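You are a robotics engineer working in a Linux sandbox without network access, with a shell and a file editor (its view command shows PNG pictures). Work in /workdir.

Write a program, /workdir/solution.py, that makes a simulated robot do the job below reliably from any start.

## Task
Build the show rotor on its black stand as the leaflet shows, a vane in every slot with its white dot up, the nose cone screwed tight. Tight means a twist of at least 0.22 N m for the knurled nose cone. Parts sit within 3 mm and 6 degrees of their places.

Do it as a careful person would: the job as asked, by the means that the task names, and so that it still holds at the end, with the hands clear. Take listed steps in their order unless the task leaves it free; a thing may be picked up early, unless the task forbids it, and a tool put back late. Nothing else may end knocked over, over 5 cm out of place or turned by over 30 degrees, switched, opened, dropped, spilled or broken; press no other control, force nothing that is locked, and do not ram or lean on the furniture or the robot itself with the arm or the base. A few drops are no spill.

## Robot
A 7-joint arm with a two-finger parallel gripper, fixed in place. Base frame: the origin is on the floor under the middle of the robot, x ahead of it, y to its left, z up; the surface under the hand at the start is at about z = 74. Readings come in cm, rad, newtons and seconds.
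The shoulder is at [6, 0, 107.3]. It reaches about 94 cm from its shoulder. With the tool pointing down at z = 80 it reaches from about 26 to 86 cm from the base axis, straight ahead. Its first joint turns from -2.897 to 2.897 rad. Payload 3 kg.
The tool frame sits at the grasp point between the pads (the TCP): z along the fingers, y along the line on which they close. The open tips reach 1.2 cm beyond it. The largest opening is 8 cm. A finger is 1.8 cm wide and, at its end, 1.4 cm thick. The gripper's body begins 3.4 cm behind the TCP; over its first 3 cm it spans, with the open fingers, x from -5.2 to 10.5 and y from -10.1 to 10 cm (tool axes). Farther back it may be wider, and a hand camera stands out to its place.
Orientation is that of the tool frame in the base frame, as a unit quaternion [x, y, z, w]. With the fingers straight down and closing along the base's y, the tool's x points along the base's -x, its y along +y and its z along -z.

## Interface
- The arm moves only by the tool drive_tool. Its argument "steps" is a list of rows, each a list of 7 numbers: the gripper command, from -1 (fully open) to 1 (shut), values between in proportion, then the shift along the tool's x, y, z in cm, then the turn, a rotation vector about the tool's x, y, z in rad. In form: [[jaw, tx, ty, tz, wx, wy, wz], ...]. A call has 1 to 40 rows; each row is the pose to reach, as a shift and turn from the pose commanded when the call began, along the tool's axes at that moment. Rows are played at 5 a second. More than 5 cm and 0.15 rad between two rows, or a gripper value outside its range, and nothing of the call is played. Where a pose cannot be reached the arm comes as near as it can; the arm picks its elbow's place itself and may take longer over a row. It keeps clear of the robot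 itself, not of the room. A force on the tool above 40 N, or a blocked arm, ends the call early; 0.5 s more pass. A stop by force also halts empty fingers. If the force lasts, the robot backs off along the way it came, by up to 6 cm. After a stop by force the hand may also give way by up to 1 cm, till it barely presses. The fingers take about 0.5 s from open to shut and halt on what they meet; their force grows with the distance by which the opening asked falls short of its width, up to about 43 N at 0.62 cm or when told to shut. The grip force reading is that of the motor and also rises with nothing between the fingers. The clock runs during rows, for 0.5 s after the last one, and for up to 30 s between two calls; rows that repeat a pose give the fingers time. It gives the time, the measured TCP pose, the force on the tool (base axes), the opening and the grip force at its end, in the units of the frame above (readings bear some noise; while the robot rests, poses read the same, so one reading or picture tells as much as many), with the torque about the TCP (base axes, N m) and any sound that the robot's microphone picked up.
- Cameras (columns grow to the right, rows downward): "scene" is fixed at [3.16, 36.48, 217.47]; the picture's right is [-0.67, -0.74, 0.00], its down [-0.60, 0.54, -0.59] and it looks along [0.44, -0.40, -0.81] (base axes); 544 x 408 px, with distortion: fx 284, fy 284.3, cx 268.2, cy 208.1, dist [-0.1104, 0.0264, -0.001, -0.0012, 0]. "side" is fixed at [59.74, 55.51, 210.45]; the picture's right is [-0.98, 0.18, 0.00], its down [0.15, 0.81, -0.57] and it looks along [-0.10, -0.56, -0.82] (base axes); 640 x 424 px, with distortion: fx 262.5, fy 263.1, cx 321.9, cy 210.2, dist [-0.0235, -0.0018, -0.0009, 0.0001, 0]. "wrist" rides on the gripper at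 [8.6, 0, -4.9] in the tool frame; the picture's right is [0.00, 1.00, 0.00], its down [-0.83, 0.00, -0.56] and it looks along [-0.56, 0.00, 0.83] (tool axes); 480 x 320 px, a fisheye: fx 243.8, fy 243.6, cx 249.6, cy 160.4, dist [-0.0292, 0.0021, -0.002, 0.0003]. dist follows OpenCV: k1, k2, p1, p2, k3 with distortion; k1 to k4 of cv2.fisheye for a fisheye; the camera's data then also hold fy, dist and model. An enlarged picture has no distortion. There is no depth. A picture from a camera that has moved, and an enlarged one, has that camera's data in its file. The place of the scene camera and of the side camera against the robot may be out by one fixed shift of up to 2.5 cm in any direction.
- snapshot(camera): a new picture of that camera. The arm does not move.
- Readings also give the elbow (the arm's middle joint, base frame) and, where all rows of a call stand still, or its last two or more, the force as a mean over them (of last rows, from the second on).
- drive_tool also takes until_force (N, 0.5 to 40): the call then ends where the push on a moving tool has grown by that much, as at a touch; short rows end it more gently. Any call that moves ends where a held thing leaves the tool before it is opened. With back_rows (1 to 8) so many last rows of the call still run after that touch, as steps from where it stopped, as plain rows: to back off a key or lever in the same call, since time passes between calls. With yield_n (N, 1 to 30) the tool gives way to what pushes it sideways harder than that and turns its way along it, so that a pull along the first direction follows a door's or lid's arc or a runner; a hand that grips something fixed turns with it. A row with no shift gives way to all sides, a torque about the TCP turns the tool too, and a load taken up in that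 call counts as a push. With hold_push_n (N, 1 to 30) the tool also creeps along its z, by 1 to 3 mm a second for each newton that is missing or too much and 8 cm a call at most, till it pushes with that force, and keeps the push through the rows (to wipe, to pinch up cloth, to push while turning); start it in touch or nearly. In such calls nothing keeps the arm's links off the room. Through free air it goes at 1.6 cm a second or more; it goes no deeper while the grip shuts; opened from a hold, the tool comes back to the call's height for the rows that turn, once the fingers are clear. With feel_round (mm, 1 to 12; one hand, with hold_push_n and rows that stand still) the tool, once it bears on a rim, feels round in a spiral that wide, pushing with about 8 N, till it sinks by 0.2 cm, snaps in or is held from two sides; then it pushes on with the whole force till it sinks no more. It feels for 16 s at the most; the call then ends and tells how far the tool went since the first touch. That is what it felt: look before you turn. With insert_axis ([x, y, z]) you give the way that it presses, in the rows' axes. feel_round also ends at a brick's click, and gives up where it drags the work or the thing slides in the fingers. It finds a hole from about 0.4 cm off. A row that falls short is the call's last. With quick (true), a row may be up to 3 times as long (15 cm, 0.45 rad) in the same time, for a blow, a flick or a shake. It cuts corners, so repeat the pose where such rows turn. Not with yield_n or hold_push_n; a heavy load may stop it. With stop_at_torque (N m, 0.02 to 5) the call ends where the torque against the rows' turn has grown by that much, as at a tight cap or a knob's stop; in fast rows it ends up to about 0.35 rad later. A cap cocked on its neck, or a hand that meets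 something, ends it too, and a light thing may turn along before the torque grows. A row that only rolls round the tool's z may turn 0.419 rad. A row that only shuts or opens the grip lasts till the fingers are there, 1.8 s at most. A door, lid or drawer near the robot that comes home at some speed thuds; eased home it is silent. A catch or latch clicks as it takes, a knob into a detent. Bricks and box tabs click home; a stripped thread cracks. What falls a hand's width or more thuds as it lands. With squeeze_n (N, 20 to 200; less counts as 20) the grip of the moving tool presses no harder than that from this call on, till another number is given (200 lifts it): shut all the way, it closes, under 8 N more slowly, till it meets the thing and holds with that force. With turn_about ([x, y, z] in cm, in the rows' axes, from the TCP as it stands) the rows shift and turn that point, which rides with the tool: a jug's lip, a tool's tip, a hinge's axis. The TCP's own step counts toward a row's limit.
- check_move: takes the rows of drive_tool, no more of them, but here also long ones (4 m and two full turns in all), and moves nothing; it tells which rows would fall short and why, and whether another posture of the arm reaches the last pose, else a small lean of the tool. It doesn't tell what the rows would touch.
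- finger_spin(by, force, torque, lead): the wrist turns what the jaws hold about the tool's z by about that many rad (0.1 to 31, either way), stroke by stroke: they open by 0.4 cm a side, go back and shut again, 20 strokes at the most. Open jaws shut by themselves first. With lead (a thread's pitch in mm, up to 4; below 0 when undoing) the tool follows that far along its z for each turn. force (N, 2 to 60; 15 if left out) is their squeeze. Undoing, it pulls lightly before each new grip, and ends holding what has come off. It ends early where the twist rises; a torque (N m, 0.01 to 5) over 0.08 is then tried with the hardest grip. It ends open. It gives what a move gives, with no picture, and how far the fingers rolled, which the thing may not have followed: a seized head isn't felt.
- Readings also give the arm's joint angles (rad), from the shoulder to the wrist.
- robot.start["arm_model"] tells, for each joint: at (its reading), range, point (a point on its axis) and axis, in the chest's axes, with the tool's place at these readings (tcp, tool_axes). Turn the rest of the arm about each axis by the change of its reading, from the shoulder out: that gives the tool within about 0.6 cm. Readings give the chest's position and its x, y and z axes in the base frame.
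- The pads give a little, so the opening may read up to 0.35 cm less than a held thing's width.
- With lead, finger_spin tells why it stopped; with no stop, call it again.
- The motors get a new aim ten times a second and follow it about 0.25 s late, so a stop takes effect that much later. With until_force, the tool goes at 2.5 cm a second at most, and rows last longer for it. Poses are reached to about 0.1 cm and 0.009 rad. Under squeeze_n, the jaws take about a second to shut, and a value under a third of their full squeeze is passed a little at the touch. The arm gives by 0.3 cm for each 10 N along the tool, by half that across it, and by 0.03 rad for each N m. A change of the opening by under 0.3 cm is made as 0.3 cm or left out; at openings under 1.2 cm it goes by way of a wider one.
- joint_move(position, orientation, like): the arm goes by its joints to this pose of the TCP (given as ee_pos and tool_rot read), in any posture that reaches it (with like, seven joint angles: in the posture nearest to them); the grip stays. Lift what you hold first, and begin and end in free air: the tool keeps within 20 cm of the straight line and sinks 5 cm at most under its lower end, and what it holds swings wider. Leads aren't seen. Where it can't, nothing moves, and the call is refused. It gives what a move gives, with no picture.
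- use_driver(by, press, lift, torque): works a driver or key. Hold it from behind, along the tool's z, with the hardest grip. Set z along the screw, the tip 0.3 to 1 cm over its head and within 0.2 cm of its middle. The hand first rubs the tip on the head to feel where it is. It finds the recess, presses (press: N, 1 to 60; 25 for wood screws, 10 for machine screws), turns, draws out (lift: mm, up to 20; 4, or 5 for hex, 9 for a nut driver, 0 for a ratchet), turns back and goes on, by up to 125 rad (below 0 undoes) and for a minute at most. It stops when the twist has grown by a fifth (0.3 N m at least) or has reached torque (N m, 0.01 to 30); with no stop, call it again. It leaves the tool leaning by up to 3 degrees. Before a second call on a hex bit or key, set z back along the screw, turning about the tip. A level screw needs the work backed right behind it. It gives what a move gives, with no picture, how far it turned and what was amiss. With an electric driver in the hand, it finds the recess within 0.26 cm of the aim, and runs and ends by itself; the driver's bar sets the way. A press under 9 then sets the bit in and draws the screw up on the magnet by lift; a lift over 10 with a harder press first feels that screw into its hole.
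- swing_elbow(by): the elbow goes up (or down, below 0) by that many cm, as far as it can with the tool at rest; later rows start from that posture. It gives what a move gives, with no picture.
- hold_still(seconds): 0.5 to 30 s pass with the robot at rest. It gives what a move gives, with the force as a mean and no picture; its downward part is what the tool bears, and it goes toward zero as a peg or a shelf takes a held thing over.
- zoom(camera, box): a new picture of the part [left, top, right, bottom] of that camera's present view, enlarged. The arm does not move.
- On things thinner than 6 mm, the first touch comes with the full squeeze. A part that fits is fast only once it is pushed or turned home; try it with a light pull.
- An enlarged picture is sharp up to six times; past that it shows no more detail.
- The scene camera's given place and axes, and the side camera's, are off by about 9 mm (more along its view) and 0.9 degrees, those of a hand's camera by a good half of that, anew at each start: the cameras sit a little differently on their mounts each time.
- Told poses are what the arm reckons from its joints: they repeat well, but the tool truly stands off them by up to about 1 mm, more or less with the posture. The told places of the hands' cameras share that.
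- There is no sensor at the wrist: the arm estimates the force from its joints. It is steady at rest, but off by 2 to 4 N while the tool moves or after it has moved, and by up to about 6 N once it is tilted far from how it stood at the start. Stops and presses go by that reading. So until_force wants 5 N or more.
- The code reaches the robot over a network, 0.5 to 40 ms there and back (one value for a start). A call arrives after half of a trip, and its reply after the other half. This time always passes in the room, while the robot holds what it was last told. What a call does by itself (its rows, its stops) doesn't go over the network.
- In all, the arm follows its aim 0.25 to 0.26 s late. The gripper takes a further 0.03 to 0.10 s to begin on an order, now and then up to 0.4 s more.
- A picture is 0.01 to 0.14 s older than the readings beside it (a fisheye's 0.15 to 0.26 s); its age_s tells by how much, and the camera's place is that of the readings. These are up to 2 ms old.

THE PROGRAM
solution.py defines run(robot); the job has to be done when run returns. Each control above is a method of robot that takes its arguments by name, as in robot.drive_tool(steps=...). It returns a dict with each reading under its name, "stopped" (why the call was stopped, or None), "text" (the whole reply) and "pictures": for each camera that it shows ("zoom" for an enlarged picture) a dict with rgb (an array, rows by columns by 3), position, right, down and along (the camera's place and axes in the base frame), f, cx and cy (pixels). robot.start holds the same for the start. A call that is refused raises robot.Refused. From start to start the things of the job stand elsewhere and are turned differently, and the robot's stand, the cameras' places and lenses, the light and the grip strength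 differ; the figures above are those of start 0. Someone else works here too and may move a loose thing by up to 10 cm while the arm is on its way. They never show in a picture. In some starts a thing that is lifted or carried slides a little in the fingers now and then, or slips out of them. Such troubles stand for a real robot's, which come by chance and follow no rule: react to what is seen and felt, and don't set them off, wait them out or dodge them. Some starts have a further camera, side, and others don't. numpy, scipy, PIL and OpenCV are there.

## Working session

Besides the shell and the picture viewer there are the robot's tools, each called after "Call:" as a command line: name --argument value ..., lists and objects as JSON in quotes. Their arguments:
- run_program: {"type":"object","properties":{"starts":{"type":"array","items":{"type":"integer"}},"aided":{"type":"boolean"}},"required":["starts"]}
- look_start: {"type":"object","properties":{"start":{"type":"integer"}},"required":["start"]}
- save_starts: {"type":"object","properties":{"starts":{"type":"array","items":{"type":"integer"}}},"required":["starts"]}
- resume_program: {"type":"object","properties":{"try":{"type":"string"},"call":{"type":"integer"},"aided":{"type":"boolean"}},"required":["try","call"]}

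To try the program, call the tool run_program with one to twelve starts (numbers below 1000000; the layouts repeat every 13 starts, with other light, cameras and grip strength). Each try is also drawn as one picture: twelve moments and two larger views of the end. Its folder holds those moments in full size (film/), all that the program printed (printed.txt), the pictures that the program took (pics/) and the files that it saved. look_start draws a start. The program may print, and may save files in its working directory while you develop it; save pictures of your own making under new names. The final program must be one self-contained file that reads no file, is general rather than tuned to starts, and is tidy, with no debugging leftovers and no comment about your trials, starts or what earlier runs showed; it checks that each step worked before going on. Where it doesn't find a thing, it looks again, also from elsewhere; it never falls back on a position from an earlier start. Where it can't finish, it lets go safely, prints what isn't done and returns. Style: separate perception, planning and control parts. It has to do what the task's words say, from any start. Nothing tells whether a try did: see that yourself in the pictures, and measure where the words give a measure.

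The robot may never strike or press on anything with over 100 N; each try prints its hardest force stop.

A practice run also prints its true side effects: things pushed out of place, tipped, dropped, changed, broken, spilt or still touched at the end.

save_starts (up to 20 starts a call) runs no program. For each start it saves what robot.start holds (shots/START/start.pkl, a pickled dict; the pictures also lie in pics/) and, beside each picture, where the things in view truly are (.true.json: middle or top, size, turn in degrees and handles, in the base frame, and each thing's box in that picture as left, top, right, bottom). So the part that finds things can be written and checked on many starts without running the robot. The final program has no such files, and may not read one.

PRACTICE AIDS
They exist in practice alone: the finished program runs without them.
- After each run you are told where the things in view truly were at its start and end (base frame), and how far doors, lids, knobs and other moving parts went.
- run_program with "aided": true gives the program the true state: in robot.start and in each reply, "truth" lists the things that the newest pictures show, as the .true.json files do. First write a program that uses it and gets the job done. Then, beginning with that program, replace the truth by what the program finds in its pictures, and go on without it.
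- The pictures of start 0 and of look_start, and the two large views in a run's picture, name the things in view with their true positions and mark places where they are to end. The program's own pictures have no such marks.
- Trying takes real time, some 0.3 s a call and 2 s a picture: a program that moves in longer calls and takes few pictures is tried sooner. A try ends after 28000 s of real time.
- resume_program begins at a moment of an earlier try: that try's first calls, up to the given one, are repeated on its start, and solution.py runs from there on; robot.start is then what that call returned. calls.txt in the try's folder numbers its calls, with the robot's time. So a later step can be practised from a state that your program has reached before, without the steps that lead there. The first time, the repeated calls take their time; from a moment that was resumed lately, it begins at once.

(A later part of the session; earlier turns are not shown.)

View /workdir/v.png

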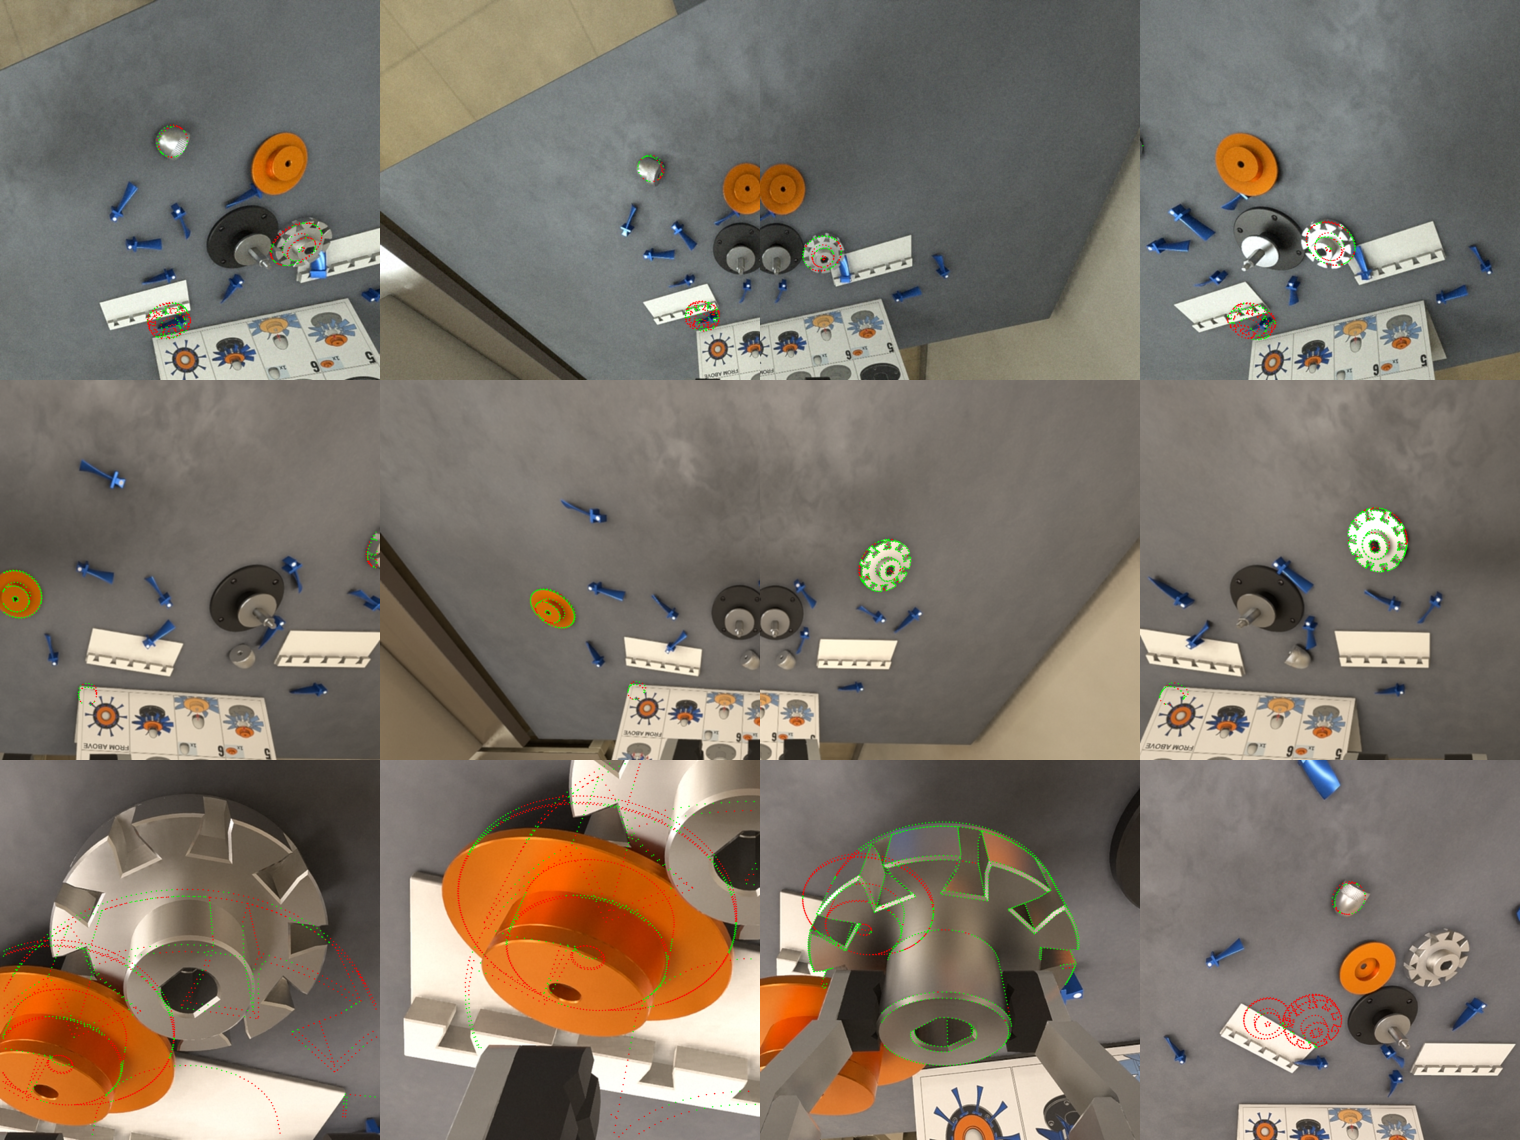

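```bash
cd /workdir && wc -l src/*.py && cat build.sh && cat src/p1_geometry.py src/p2_shapes.py
```

```text
  113 src/p1_geometry.py
  197 src/p2_shapes.py
  271 src/p3_vision.py
  398 src/p4_finding.py
  382 src/p5_planning.py
   94 src/p6_control.py
  407 src/p7_job.py
 1862 total
#!/bin/sh
# build.sh [dev tail ...] : solution.py = src/p*.py + tails ; lib.py = the same without tails
cd /workdir && cat src/p*.py > lib.py && cat lib.py "$@" > solution.py
"""Builds the show rotor: disc onto the stand, ten vanes into the disc, locking plate, nose cone.

Lengths are in cm, angles in rad, poses are 4 x 4 matrices in the base frame. The parts of this file:
geometry, part models, perception (hand camera only), planning, control, and the job itself.
"""
from contextlib import suppress
from dataclasses import dataclass
from functools import cache, cached_property

import cv2
import numpy as np
from scipy import fft, ndimage
from scipy.optimize import least_squares
from scipy.spatial import cKDTree
from scipy.spatial.transform import Rotation

# ======================================================================================================
# Geometry
# ======================================================================================================

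X, Y, Z = np.eye(3)


def unit(v):
    v = np.asarray(v, float)
    return v / np.maximum(np.linalg.norm(v, axis=-1, keepdims=True), 1e-12)


def rotation(vector):
    return Rotation.from_rotvec(vector).as_matrix()


def pose(turn=np.eye(3), place=(0, 0, 0)):
    turn, place = np.asarray(turn, float), np.asarray(place, float)
    result = np.zeros(np.broadcast_shapes(turn.shape[:-2], place.shape[:-1]) + (4, 4))
    result[..., :3, :3], result[..., :3, 3], result[..., 3, 3] = turn, place, 1
    return result


def shift(vector):
    return pose(place=vector)


def spin(axis, angle):
    return pose(rotation(np.multiply.outer(angle, axis)))


def inverse(transform):
    return np.linalg.inv(transform)


def moved(transform, points):
    """Points (n, 3) under one transform, or under each of a batch."""
    return np.asarray(points, float) @ np.swapaxes(transform[..., :3, :3], -1, -2).copy() + transform[..., None, :3, 3]


def point_of(transform, point):
    return moved(transform, [point])[..., 0, :]


def from_twist(twist):
    return pose(rotation(twist[3:]), twist[:3])


def difference(goal, now):
    """Shift and rotation vector, along the base axes, that take one pose to another."""
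    turn = Rotation.from_matrix(goal[..., :3, :3] @ np.swapaxes(now[..., :3, :3], -1, -2)).as_rotvec()
    return np.concatenate([goal[..., :3, 3] - now[..., :3, 3], turn], axis=-1)


def nudged(transform, twist):
    """The pose shifted, and turned about its own origin, along the base axes."""
    return pose(rotation(twist[..., 3:]) @ transform[:3, :3], transform[:3, 3] + twist[..., :3])


def apart(a, b):
    """Distance and angle between two poses."""
    gap = difference(a, b)
    return np.linalg.norm(gap[..., :3], axis=-1), np.linalg.norm(gap[..., 3:], axis=-1)


def between(a, b, fractions):
    return nudged(a, np.outer(fractions, difference(b, a)))


def heading(vector):
    return np.arctan2(vector[..., 1], vector[..., 0])


def level(angle):
    """The horizontal unit vector at this heading."""
    return np.stack([np.cos(angle), np.sin(angle), np.zeros_like(angle)], axis=-1)


def upright(place, yaw=0.0):
    return shift(place) @ spin(Z, yaw)


def lean_of(transform):
    """Angle between a pose's z axis and the vertical."""
    return np.arccos(np.clip(transform[..., 2, 2], -1, 1))


def fingers_down(yaw, pitch=0.0):
    """Tool pose at the origin with the hand camera on the side `yaw`; a positive pitch raises the camera."""
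    return spin(Z, yaw) @ spin(X, np.pi) @ spin(Y, pitch)


def spread(*axes):
    """All combinations of the given values, one flat array for each."""
    return [a.ravel() for a in np.meshgrid(*axes, indexing="ij")]


# ======================================================================================================
# Shapes of the parts and of the hand
# ======================================================================================================


def ring(outline, z):
    return np.column_stack([outline, np.full(len(outline), z)])


def arc(radius, start, end, count):
    return radius * level(np.linspace(start, end, count))[:, :2]


def circle(radius, count=48):
    return arc(radius, 0, 2 * np.pi, count + 1)[:-1]


def mirrored(half):
    """A counter-clockwise outline from its half at positive y, given in the order of x."""
    half = np.array(half, float)
    return np.vstack([half * [1, -1], half[::-1]])


def inset(outline, distance):
    inward = unit(np.roll(outline, -1, 0) - outline)[:, ::-1] * [-1, 1]
    before = np.roll(inward, 1, 0)
    return outline + distance * (inward + before) / (1 + np.sum(inward * before, axis=1, keepdims=True))


def double_d(radius, flat):
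    """A circle with two flats along x."""
    end = arc(radius, -np.arcsin(flat / radius), np.arcsin(flat / radius), 16)
    return np.vstack([end, -end])


def lathe(profile, count=48, centre=(0, 0)):
    return [ring(circle(radius, count) + centre, z) for radius, z in profile]


def prism(outline, bottom, top):
    return [ring(outline, bottom), ring(outline, top)]


def block(low, high):
    corners = [(low[0], low[1]), (high[0], low[1]), (high[0], high[1]), (low[0], high[1])]
    return prism(corners, low[2], high[2])


class Shape:
    """A solid made of lofts. A loft is a stack of counter-clockwise rings with equally many corners."""

    def __init__(self, *lofts, grain=0.25):
        pieces = zip(*(self._mesh(np.array(loft)) for loft in lofts))
        self.edges, self.sides, self.triangles, self.normals, self.signs = map(np.concatenate, pieces)
        corners = self.edges[:, 0]
        self.middle = (corners.min(axis=0) + corners.max(axis=0)) / 2
        self.radius = np.linalg.norm(corners - self.middle, axis=1).max()
        self.cloud = self.surface(grain)

    @staticmethod
    def _mesh(rings):
        """Edges with the normals of their two sides; triangles with normal and sign (-1 cuts a cap out)."""
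        ahead = np.roll(rings, -1, axis=1)
        a, b, c, d = rings[:-1], ahead[:-1], ahead[1:], rings[1:]
        walls = unit(np.cross(c - a, d - b))
        centres = np.broadcast_to(rings[[0, -1]].mean(axis=1, keepdims=True), (2, *rings.shape[1:]))
        fans = np.cross(rings[[0, -1]] - centres, ahead[[0, -1]] - centres)
        facing = np.broadcast_to(unit(fans.sum(axis=1, keepdims=True)), fans.shape)
        caps = facing * np.array([-1, 1])[:, None, None]
        layers = np.concatenate([caps[:1], walls, caps[1:]])

        def rows(*groups):
            return np.concatenate([np.stack(group, axis=2).reshape(-1, len(group), 3) for group in groups])

        return (rows((a, d), (rings, ahead)), rows((walls, np.roll(walls, 1, axis=1)), (layers[:-1], layers[1:])),
                rows((a, b, c), (a, c, d), (centres, rings[[0, -1]], ahead[[0, -1]])),
                np.concatenate([walls, walls, caps]).reshape(-1, 3),
                np.r_[np.ones(2 * walls[..., 0].size), np.sign(np.sum(fans * facing, axis=2)).ravel()])

    @cache
    def surface(self, grain):
        """Points all over the surface, about `grain` apart."""
        a, b, c = self.triangles.transpose(1, 0, 2)
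        counts = (np.linalg.norm(np.cross(b - a, c - a), axis=1) * 2 / grain ** 2).astype(int) + 1
        mix = np.random.default_rng(0).dirichlet([0.7] * 3, counts.sum())
        points = np.vstack([self.edges[:, 0], np.einsum("nk,nkj->nj", mix, np.repeat(self.triangles, counts, 0))])
        return points[np.unique(np.round(points / grain), axis=0, return_index=True)[1]]

    def hides(self, points, eye):
        """Which of the points lie behind this solid; points and eye are in its own frame."""
        rays, axis = unit(points - eye), self.middle - eye
        near = np.linalg.norm(np.cross(rays, axis), axis=1) < self.radius
        front = np.sum((eye - self.triangles[:, 0]) * self.normals, axis=1) > 0
        corners = self.triangles[front] - eye
        planes = np.cross(np.roll(corners, 1, axis=1), np.roll(corners, 2, axis=1))
        volume = np.sum(corners[:, 0] * planes[:, 0], axis=1)
        planes = (planes * np.sign(volume)[:, None, None]).astype(np.float32)
        u, v, w = rays[near].astype(np.float32) @ planes.transpose(1, 2, 0)
        ray, triangle = np.nonzero((u > 0) & (v > 0) & (w > 0))
        depth = np.abs(volume[triangle]) / (u[ray, triangle] + v[ray, triangle] + w[ray, triangle])
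        before = depth < np.linalg.norm(points[near] - eye, axis=1)[ray] - 0.03
        hidden = np.zeros(len(points), bool)
        hidden[near] = np.bincount(ray, self.signs[front][triangle] * before, near.sum()) > 0.5
        return hidden

    def outline(self, eye, gap):
        """Points, `gap` apart, on the contours and creases that the eye sees, and the edges' directions."""
        seen = np.sum((eye - self.edges.mean(axis=1))[:, None] * self.sides, axis=2) > 0
        crease = np.sum(self.sides[:, 0] * self.sides[:, 1], axis=1) < 0.8
        edges = self.edges[(seen[:, 0] != seen[:, 1]) | (seen.any(axis=1) & crease)]
        spans = edges[:, 1] - edges[:, 0]
        lengths = np.linalg.norm(spans, axis=1)
        ends = np.cumsum(lengths)
        marks = np.arange(gap / 2, ends[-1], gap)
        index = np.searchsorted(ends, marks)
        directions = spans[index] / lengths[index, None]
        points = edges[index, 1] - directions * (ends[index] - marks)[:, None]
        visible = ~self.hides(points, eye)
        return points[visible], directions[visible]


SLOTS = 10
FLANGE_TOP, SHAFT_TOP, STUD_TOP = 5.0, 9.13, 10.53
SLOT_RADIUS, SLOT_FLOOR, DISC_TOP, HUB_TOP = 3.293, 0.3, 2.1, 4.3
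PLATFORM_END, VANE_LENGTH, VANE_HEIGHT, DOT = 1.605, 6.41, 2.4, np.array([0.405, 0, 2.4])
PLATE_TOP = 2.05


def stand_shapes():
    """The stand, and those parts of it that show its turn. Origin on the table; the shaft's flats run along x."""
    body = lathe([(6.2, 0), (6.2, 0.85), (6.05, 1), (2, 1), (2, 4.45), (3, 4.45), (3, 4.93), (2.93, FLANGE_TOP)], 64)
    shaft = prism(double_d(0.8, 0.65), FLANGE_TOP, SHAFT_TOP - 0.13) + [ring(double_d(0.67, 0.52), SHAFT_TOP)]
    stud = lathe([(0.398, SHAFT_TOP), (0.398, STUD_TOP - 0.1), (0.3, STUD_TOP)], 20)
    screws = [lathe([(0.475, 1), (0.32, 1.2), (0.18, 1.2)], 16, at) for at in arc(5.04, np.pi / 4, 7 * np.pi / 4, 4)]
    return Shape(body, shaft, stud, *screws), Shape(shaft, *screws)


def disc_shape():
    """Origin at the bottom; the bore's flats run along x, where a slot is too."""
    pitch, neck = 2 * np.pi / SLOTS, np.arcsin(0.372 / 4.5)
    tooth = np.vstack([[(4.086, -0.372), (SLOT_RADIUS, -0.588), (SLOT_RADIUS, 0.588), (4.086, 0.372)],
                       arc(4.5, neck, pitch - neck, 5)])
    rim = moved(spin(Z, pitch * np.arange(SLOTS)), ring(tooth, 0)).reshape(-1, 3)[:, :2]
    body = prism(rim, SLOT_FLOOR, DISC_TOP - 0.08) + [ring(inset(rim, 0.08), DISC_TOP)]
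    hub = moved(spin(Z, -np.pi * 15 / 32), np.vstack(lathe([(1.9, DISC_TOP), (1.9, 4.2), (1.8, HUB_TOP)], 32)))
    bore = [ring(double_d(0.923, 0.777), HUB_TOP)] + prism(double_d(0.823, 0.677), HUB_TOP - 0.1, DISC_TOP + 0.01)
    return Shape(lathe([(4.5, 0), (4.5, SLOT_FLOOR)], 60), body, [*hub.reshape(3, 32, 3), *bore])


def blade_twist(x):
    share = np.clip((x - PLATFORM_END) / (VANE_LENGTH - PLATFORM_END), 0, 1)
    return -0.014 + 0.119 * share + 0.552 * share ** 2


def vane_shape():
    """Origin at the bottom of the root's inner face; x runs along the blade and the dot is on top."""
    root = prism(mirrored([(0, 0.552), (0.718, 0.322), (1.239, 0.322)]), 0, VANE_HEIGHT)
    platform = block((1.239, -0.983, 0), (PLATFORM_END, 0.983, VANE_HEIGHT))
    chord = np.array([0.003, 0.03, 0.09, 0.18, 0.3, 0.45, 0.6, 0.75, 0.9, 1])[::-1]
    profile = 1.4845 * np.sqrt(chord) + np.polyval([-0.5075, 1.4215, -1.758, -0.63, 0], chord)
    blade = []
    for s in np.linspace(0, 1, 9):
        half, camber = (0.397 - 0.127 * s) * profile + 0.005, 0.62 * chord * (1 - chord) - 0.099
        section = np.column_stack([np.zeros(20), np.r_[camber + half, (camber - half)[::-1]],
                                   2.29 * (0.5 - np.r_[chord, chord[::-1]])])
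        x = PLATFORM_END + (VANE_LENGTH - PLATFORM_END) * s
        blade.append(moved(shift((x, 0, 1.19)) @ spin(X, blade_twist(x)), section))
    dot = lathe([(0.281, VANE_HEIGHT), (0.281, VANE_HEIGHT + 0.005)], 16, DOT[:2])
    return Shape(root, platform, blade, dot, grain=0.15)


(STAND, STAND_MARKS), DISC, VANE = stand_shapes(), disc_shape(), vane_shape()
PLATE = Shape(lathe([(4.4, 0), (4.4, 0.34), (4.37, 0.37), (2.4, 0.37), (2.4, 2.01), (2.36, PLATE_TOP),
                     (0.5, PLATE_TOP), (0.465, 2.02), (0.465, 1.63)], 64))
CONE = Shape(lathe([(2.04, 0), (2.04, 1.2)] + [(2 * (1 - s ** 2.17) ** 0.475, 1.24 + 2.96 * s)
                                               for s in np.sin(np.linspace(0, 1.48, 12))], 40))
HOLDER = Shape(block((-3.87, -9.2, 0), (3.87, 9.2, 0.38)), block((1.7, -9, 0.38), (3.8, 9, 1.36)), grain=0.35)
LEAFLET = Shape([block((0, -21, 0), (19.4, 21, 0))[0], block((13.1, -21, 26.6), (13.3, 21, 0))[0]], grain=0.8)

# The hand as boxes (low corner, high corner) in the tool frame. The finger is the one at positive y,
# measured from its pad; the gripper's body, a box beside it, camera, bracket and wrist follow.
FINGER_BOXES = np.array([[(-0.9, 0, -0.7), (0.9, 1.45, 1.2)],
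                         [(-1.0, 0, -1.6), (1.0, 2.0, -0.7)],
                         [(-1.1, 0, -3.5), (1.1, 2.7, -1.6)]])
BODY_BOXES = np.array([[(-2.1, -10.1, -11), (2.1, 10.1, -3.4)],
                       [(-5.2, -1.6, -9), (-2, 1.6, -4.4)],
                       [(7.7, -1.4, -9), (11.3, 1.4, -4.8)],
                       [(2, -1.4, -11), (8.5, 1.4, -6.8)],
                       [(-4.6, -9.2, -16), (4.6, 4.6, -11)],
                       [(-6, -6, -30), (6, 6, -16)]])


def hand_boxes(width):
    finger = FINGER_BOXES + Y * width / 2
    return np.concatenate([finger, -finger[:, ::-1] * [1, 1, 0] + finger * Z, BODY_BOXES])
```

```bash
cd /workdir && cat src/p3_vision.py
```

```text
# ======================================================================================================
# Perception: pictures of the hand camera, and fitting shapes to them
# ======================================================================================================

LENS_AXES = np.array([(0, 1, 0), (-0.8267, 0, -0.5627), (-0.5627, 0, 0.8267)]).T


class Lens:
    """The hand camera: its fisheye, and its pose on the tool, which the calibration corrects."""

    def __init__(self, picture):
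        self.mount = pose(LENS_AXES, (8.6, 0, -4.87))
        self.focal, self.bend = picture["f"], picture["dist"][0]
        self.centre = np.array([picture["cx"], picture["cy"]])
        self.size = np.array(picture["rgb"].shape[1::-1])
        self.cast = np.ones(3, np.float32)

    def balance(self, views):
        """Takes the colour cast from pictures that mostly show the grey table."""
        grey = np.median(np.concatenate([view.rgb[::4, ::4] for view in views]), axis=(0, 1))
        self.cast = (grey / grey.mean()).astype(np.float32)

    def pixel(self, tool, target):
        x, y, z = point_of(inverse(tool @ self.mount), target)
        angle = np.arctan2(np.hypot(x, y), z)
        return self.centre + self.focal * angle * (1 + self.bend * angle ** 2) * unit((x, y))

    def covers(self, tool, target):
        """Whether a point is well inside the fisheye picture, and not down where the hand fills it."""
        return np.all(np.abs(self.pixel(tool, target) / self.size - (0.5, 0.4)) < (0.42, 0.32))

    def box(self, tool, target, radius):
        """The part of the fisheye picture that shows a ball in the room."""
        distance = np.linalg.norm(target - point_of(tool, self.mount[:3, 3]))
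        half = np.clip(self.focal * np.arctan(radius / distance), 34, 125)
        middle = np.clip(self.pixel(tool, target), half, self.size - half)
        return np.r_[middle - half, middle + half].astype(int).tolist()


class View:
    """An enlarged picture, with the hand as it stood."""

    def __init__(self, picture, lens, place, width):
        axes = Rotation.from_matrix(np.column_stack([picture[k] for k in ("right", "down", "along")]) @ LENS_AXES.T)
        self.tool, self.lens, self.width = pose(axes.as_matrix(), place), lens, width
        self.rgb, self.focal = picture["rgb"], picture["f"]
        self.centre = np.array([picture["cx"], picture["cy"]])
        self.size = np.array(self.rgb.shape[1::-1])
        self._blurred, self._trends = {}, {}
        grain = np.median(np.linalg.norm(np.diff(self.blurred(1), axis=1), axis=2))
        self.faint = max(2.0, 2.5 * grain)

    @property
    def camera(self):
        return self.tool @ self.lens.mount

    @property
    def eye(self):
        return self.camera[:3, 3]

    def blurred(self, steps):
        if steps not in self._blurred:
            self._blurred[steps] = cv2.GaussianBlur(self.rgb.astype(np.float32), (0, 0), 0.7 * steps)
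        return self._blurred[steps]

    def trend(self, blur):
        """The doubled normals of the picture's edges, smeared over `blur` pixels."""
        blur = int(np.clip(blur, 1, 20))
        if blur not in self._trends:
            dy, dx = np.gradient(self.blurred(1 + blur // 4), axis=(0, 1))
            self._trends[blur] = cv2.GaussianBlur(doubled_normals(dx, dy, 2 * self.faint), (0, 0), blur)
        return self._trends[blur]

    def project(self, points):
        camera = self.camera
        seen = (points - camera[:3, 3]) @ camera[:3, :3]
        return self.centre + self.focal * seen[..., :2] / np.maximum(seen[..., 2:], 0.1)

    def project_many(self, poses, points):
        """The pixels of a shape's points at each of many poses, and their depths."""
        rows = (inverse(self.camera) @ poses)[:, :3].transpose(1, 0, 2).reshape(-1, 4).astype(np.float32)
        x, y, z = (rows @ np.vstack([points.T, np.ones(len(points))]).astype(np.float32)).reshape(3, len(poses), -1)
        scale = self.focal / np.maximum(z, 0.1)
        return np.stack([x * scale + float(self.centre[0]), y * scale + float(self.centre[1])], axis=2), z

    def pixel_size(self, point):
        return max((point - self.eye) @ self.camera[:3, 2], 1.0) / self.focal

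    @cached_property
    def hand_depth(self):
        """For every fourth pixel, how far ahead of the camera the fingers or the gripper's body are."""
        pixels = np.stack(np.meshgrid(*(np.arange(2, size, 4) for size in self.size)), axis=2)
        rays = np.dstack([(pixels - self.centre) / self.focal, np.ones(pixels.shape[:2])]) @ self.lens.mount[:3, :3].T
        depth = np.full(pixels.shape[:2], np.inf)
        for box in hand_boxes(self.width)[:2 * len(FINGER_BOXES) + 1]:
            steps = (box - self.lens.mount[:3, 3])[:, None, None] / (rays + 1e-9)
            enter, leave = steps.min(axis=0).max(axis=2), steps.max(axis=0).min(axis=2)
            depth = np.where((0 < enter) & (enter < leave), np.minimum(depth, enter), depth)
        return ndimage.minimum_filter(depth, 3)

    def shows(self, points):
        """Which points are in the picture and not behind the hand."""
        pixels, depth = self.project(points), (points - self.eye) @ self.camera[:3, 2]
        cells = (np.clip(pixels, 0, self.size - 4) / 4).astype(int)
        inside = np.all((pixels > 3) & (pixels < self.size - 4), axis=-1)
        return inside & (depth > 0.5) & (depth < self.hand_depth[cells[..., 1], cells[..., 0]])

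    def nearest_edges(self, pixels, normals, spread_px):
        """How far along each normal the most likely edge lies, and how much it counts (0 to 1)."""
        stride = max(1, int(spread_px / 3))
        reach = int(2.5 * spread_px / stride) + 3
        offsets = np.arange(-reach, reach + 1.0) * stride
        lines = pixels[:, None] + offsets[:, None] * normals[:, None]
        beside = normals[:, None, ::-1] * [1.5 * stride, -1.5 * stride]
        profile = sum(sample(self.blurred(stride), lines + k * beside) for k in (-1, 0, 1)) / 3
        slope = np.linalg.norm(profile[:, 2:] - profile[:, :-2], axis=2) / 2
        left, peak, right, offsets = slope[:, :-2], slope[:, 1:-1], slope[:, 2:], offsets[2:-2]
        between_pixels = 0.5 * stride * (left - right) / np.minimum(left - 2 * peak + right, -1e-6)
        offsets = offsets + np.clip(between_pixels, -stride, stride)
        weight = ((peak >= left) & (peak > right)) * peak ** 2 / (peak ** 2 + self.faint ** 2)
        weight = weight * np.exp(-0.5 * (offsets / spread_px) ** 2)
        best = np.arange(len(pixels)), weight.argmax(axis=1)
        return offsets[best], weight[best]


def sample(image, pixels):
    pixels = pixels.astype(np.float32)
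    return cv2.remap(image, pixels[..., 0], pixels[..., 1], cv2.INTER_LINEAR, borderMode=cv2.BORDER_REPLICATE)


def doubled_normals(dx, dy, faint):
    """Colour gradients as vectors of twice their angle, 1 long at edges much stronger than `faint`."""
    doubled = np.stack([np.sum(dx * dx - dy * dy, axis=2), np.sum(2 * dx * dy, axis=2)], axis=2)
    return doubled / (np.sum(dx * dx + dy * dy, axis=2, keepdims=True) + faint ** 2)


def unscreened(view, points, others):
    """Which points the view shows, with neither the hand nor one of the other things before them."""
    shown = view.shows(points)
    for other in others:
        back = inverse(other.pose)
        shown[shown] = ~other.shape.hides(moved(back, points[shown]), point_of(back, view.eye))
    return shown


def seen_edges(shape, supposed, view, gap, others):
    """Points (in the shape's frame) on the edges that the view shows, and their normals in the picture."""
    points, directions = shape.outline(point_of(inverse(supposed), view.eye), gap)
    shown = unscreened(view, moved(supposed, points), others)
    points, ahead = points[shown], (points + 0.01 * directions)[shown]
    along = view.project(moved(supposed, ahead)) - view.project(moved(supposed, points))
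    return points, unit(along)[:, ::-1] * [1, -1]


class Sighting:
    """The edges of a shape at a supposed pose, paired with the edges of one picture."""

    def __init__(self, shape, supposed, view, slack, others):
        pixel = view.pixel_size(point_of(supposed, shape.middle))
        spread_px = float(np.clip(slack / pixel, 1.2, 30))
        self.view = view
        self.points, self.normals = seen_edges(shape, supposed, view, pixel * max(4, spread_px), others)
        self.pixels = view.project(moved(supposed, self.points))
        self.offsets = self.weights = np.zeros(0)
        if len(self.points):
            self.offsets, self.weights = view.nearest_edges(self.pixels, self.normals, spread_px)
        self.scale = np.sqrt(self.weights) / (2 * spread_px)

    def misses(self, supposed):
        moves = self.view.project(moved(supposed, self.points)) - self.pixels
        return self.scale * (np.sum(moves * self.normals, axis=1) - self.offsets)


WELL_SUPPORTED = 0.68
COARSE, FINE = (0.25, 0.2, 0.15, 0.12), (0.1, 0.07, 0.05, 0.035, 0.025, 0.015, 0.015)


def adjust(shape, views, place, freedom, slacks, others=()):
    """Finds the parameters x, about `freedom` large, for which the poses `place(x)`, one a view, suit the
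    pictures best. Also tells the support: the share of the shape's edges that the pictures bear out."""
    freedom = np.asarray(freedom, float)
    x = np.zeros(len(freedom))
    for slack in slacks:
        sightings = [Sighting(shape, at, view, slack, others) for at, view in zip(place(x * freedom), views)]

        def misses(y):
            return np.concatenate([y] + [s.misses(at) for s, at in zip(sightings, place(y * freedom))])

        now = misses(x)
        jacobian = np.column_stack([misses(x + 1e-3 * e) - now for e in np.eye(len(x))]) / 1e-3
        x = x - np.linalg.solve(jacobian.T @ jacobian, jacobian.T @ now)
    weights = np.concatenate([s.weights for s in sightings])
    return x * freedom, weights.sum() / (len(weights) + 10)


def fit(shape, views, guess, freedom, slacks, others=()):
    """The pose near `guess` that suits the pictures, and its support. `freedom` is how far it may shift and
    turn, about its middle, along the base axes."""
    centred, back = guess @ shift(shape.middle), shift(-shape.middle)
    x, support = adjust(shape, views, lambda x: [nudged(centred, x) @ back] * len(views), freedom, slacks, others)
    return nudged(centred, x) @ back, support


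def refit(shape, views, found, support, freedom, others=()):
    """Shakes a poorly supported fit out of a local best."""
    shakes = np.random.default_rng(0).normal(size=(12, 6)) * np.minimum(freedom, [0.25] * 3 + [0.1] * 3)
    for shake in shakes:
        if support > WELL_SUPPORTED:
            break
        guess = nudged(found @ shift(shape.middle), shake) @ shift(-shape.middle)
        found, support = best_of([(found, support), fit(shape, views, guess, freedom, COARSE[2:] + FINE, others)])
    return found, support


def best_of(results):
    """The best supported of some (thing, support) pairs."""
    return max(results, key=lambda result: result[1])


def scan(shape, views, guess, reach, turn=0.0, others=(), axes=np.eye(3), count=1):
    """The best few poses within `reach` along the first two axes, and `turn` about the third, from the guess."""
    step = reach / 6
    along, turns = np.linspace(-reach, reach, 13), int(turn * shape.radius / step / 1.5)
    x, y, yaw = spread(along, along, np.arange(-turns, turns + 1) * turn / max(turns, 1))
    twists = np.hstack([np.column_stack([x, y]) @ axes[:2], np.outer(yaw, axes[2])])
    poses = nudged(guess @ shift(shape.middle), twists) @ shift(-shape.middle)
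    score = -1e-3 * np.sum(twists ** 2, axis=1)
    for view in views:
        points, normals = seen_edges(shape, guess, view, shape.radius / 9, others)
        if len(points):
            trend = view.trend(0.6 * step / view.pixel_size(point_of(guess, shape.middle)))
            doubled = level(2 * heading(normals))[:, :2].astype(np.float32).ravel()
            score += sample(trend, view.project_many(poses, points)[0]).reshape(len(poses), -1) @ doubled
    peaks = np.flatnonzero(score == ndimage.maximum_filter(score.reshape(13, 13, -1), 3).ravel())
    return poses[peaks[np.argsort(-score[peaks])[:count]]]


def calibrate(lens, views, stand):
    """Corrects the camera's pose on the tool from views of the stand; gives the stand's pose and support."""
    freedom = np.array([0.5] * 3 + [0.02] * 3 + [1, 1, 0.3, 0.003, 0.003, 0.1])

    def apparent(x):
        return cameras @ inverse(cameras @ from_twist(x[:6])) @ nudged(stand, x[6:])

    def misses(x):
        gaps = difference(apparent(x) @ shift(3 * Z), singly @ shift(3 * Z))
        return np.r_[x / freedom, (gaps / [0.05, 0.05, 0.05, 0.005, 0.005, 1]).ravel()]

    cameras = np.array([view.camera for view in views])
    singly = np.array([fit(STAND, [view], *scan(STAND, [view], stand, 2), [1, 1, 1, 0.03, 0.03, 1e-3], COARSE + FINE)[0]
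                       for view in views])
    x = least_squares(misses, np.zeros(12), loss="soft_l1").x
    for slacks in (FINE, FINE[2:], None):
        lens.mount, stand = lens.mount @ from_twist(x[:6]), nudged(stand, x[6:])
        cameras = np.array([view.camera for view in views])
        if slacks:
            stand = turned_right(stand, views) if slacks is FINE else stand
            x, support = adjust(STAND, views, apparent, freedom, slacks)
    return stand, support


def turned_right(stand, views):
    """The stand's pose, turned about its axis to where the flats and the screws are seen."""
    def support(turned):
        return sum(Sighting(STAND_MARKS, turned, view, 0.06, [Thing(STAND, turned)]).weights.mean() for view in views)

    for turns in (np.arange(0, 180, 3.0), np.arange(-2, 3.0)):
        stand = max(stand @ spin(Z, np.radians(turns)), key=support)
    return stand
```

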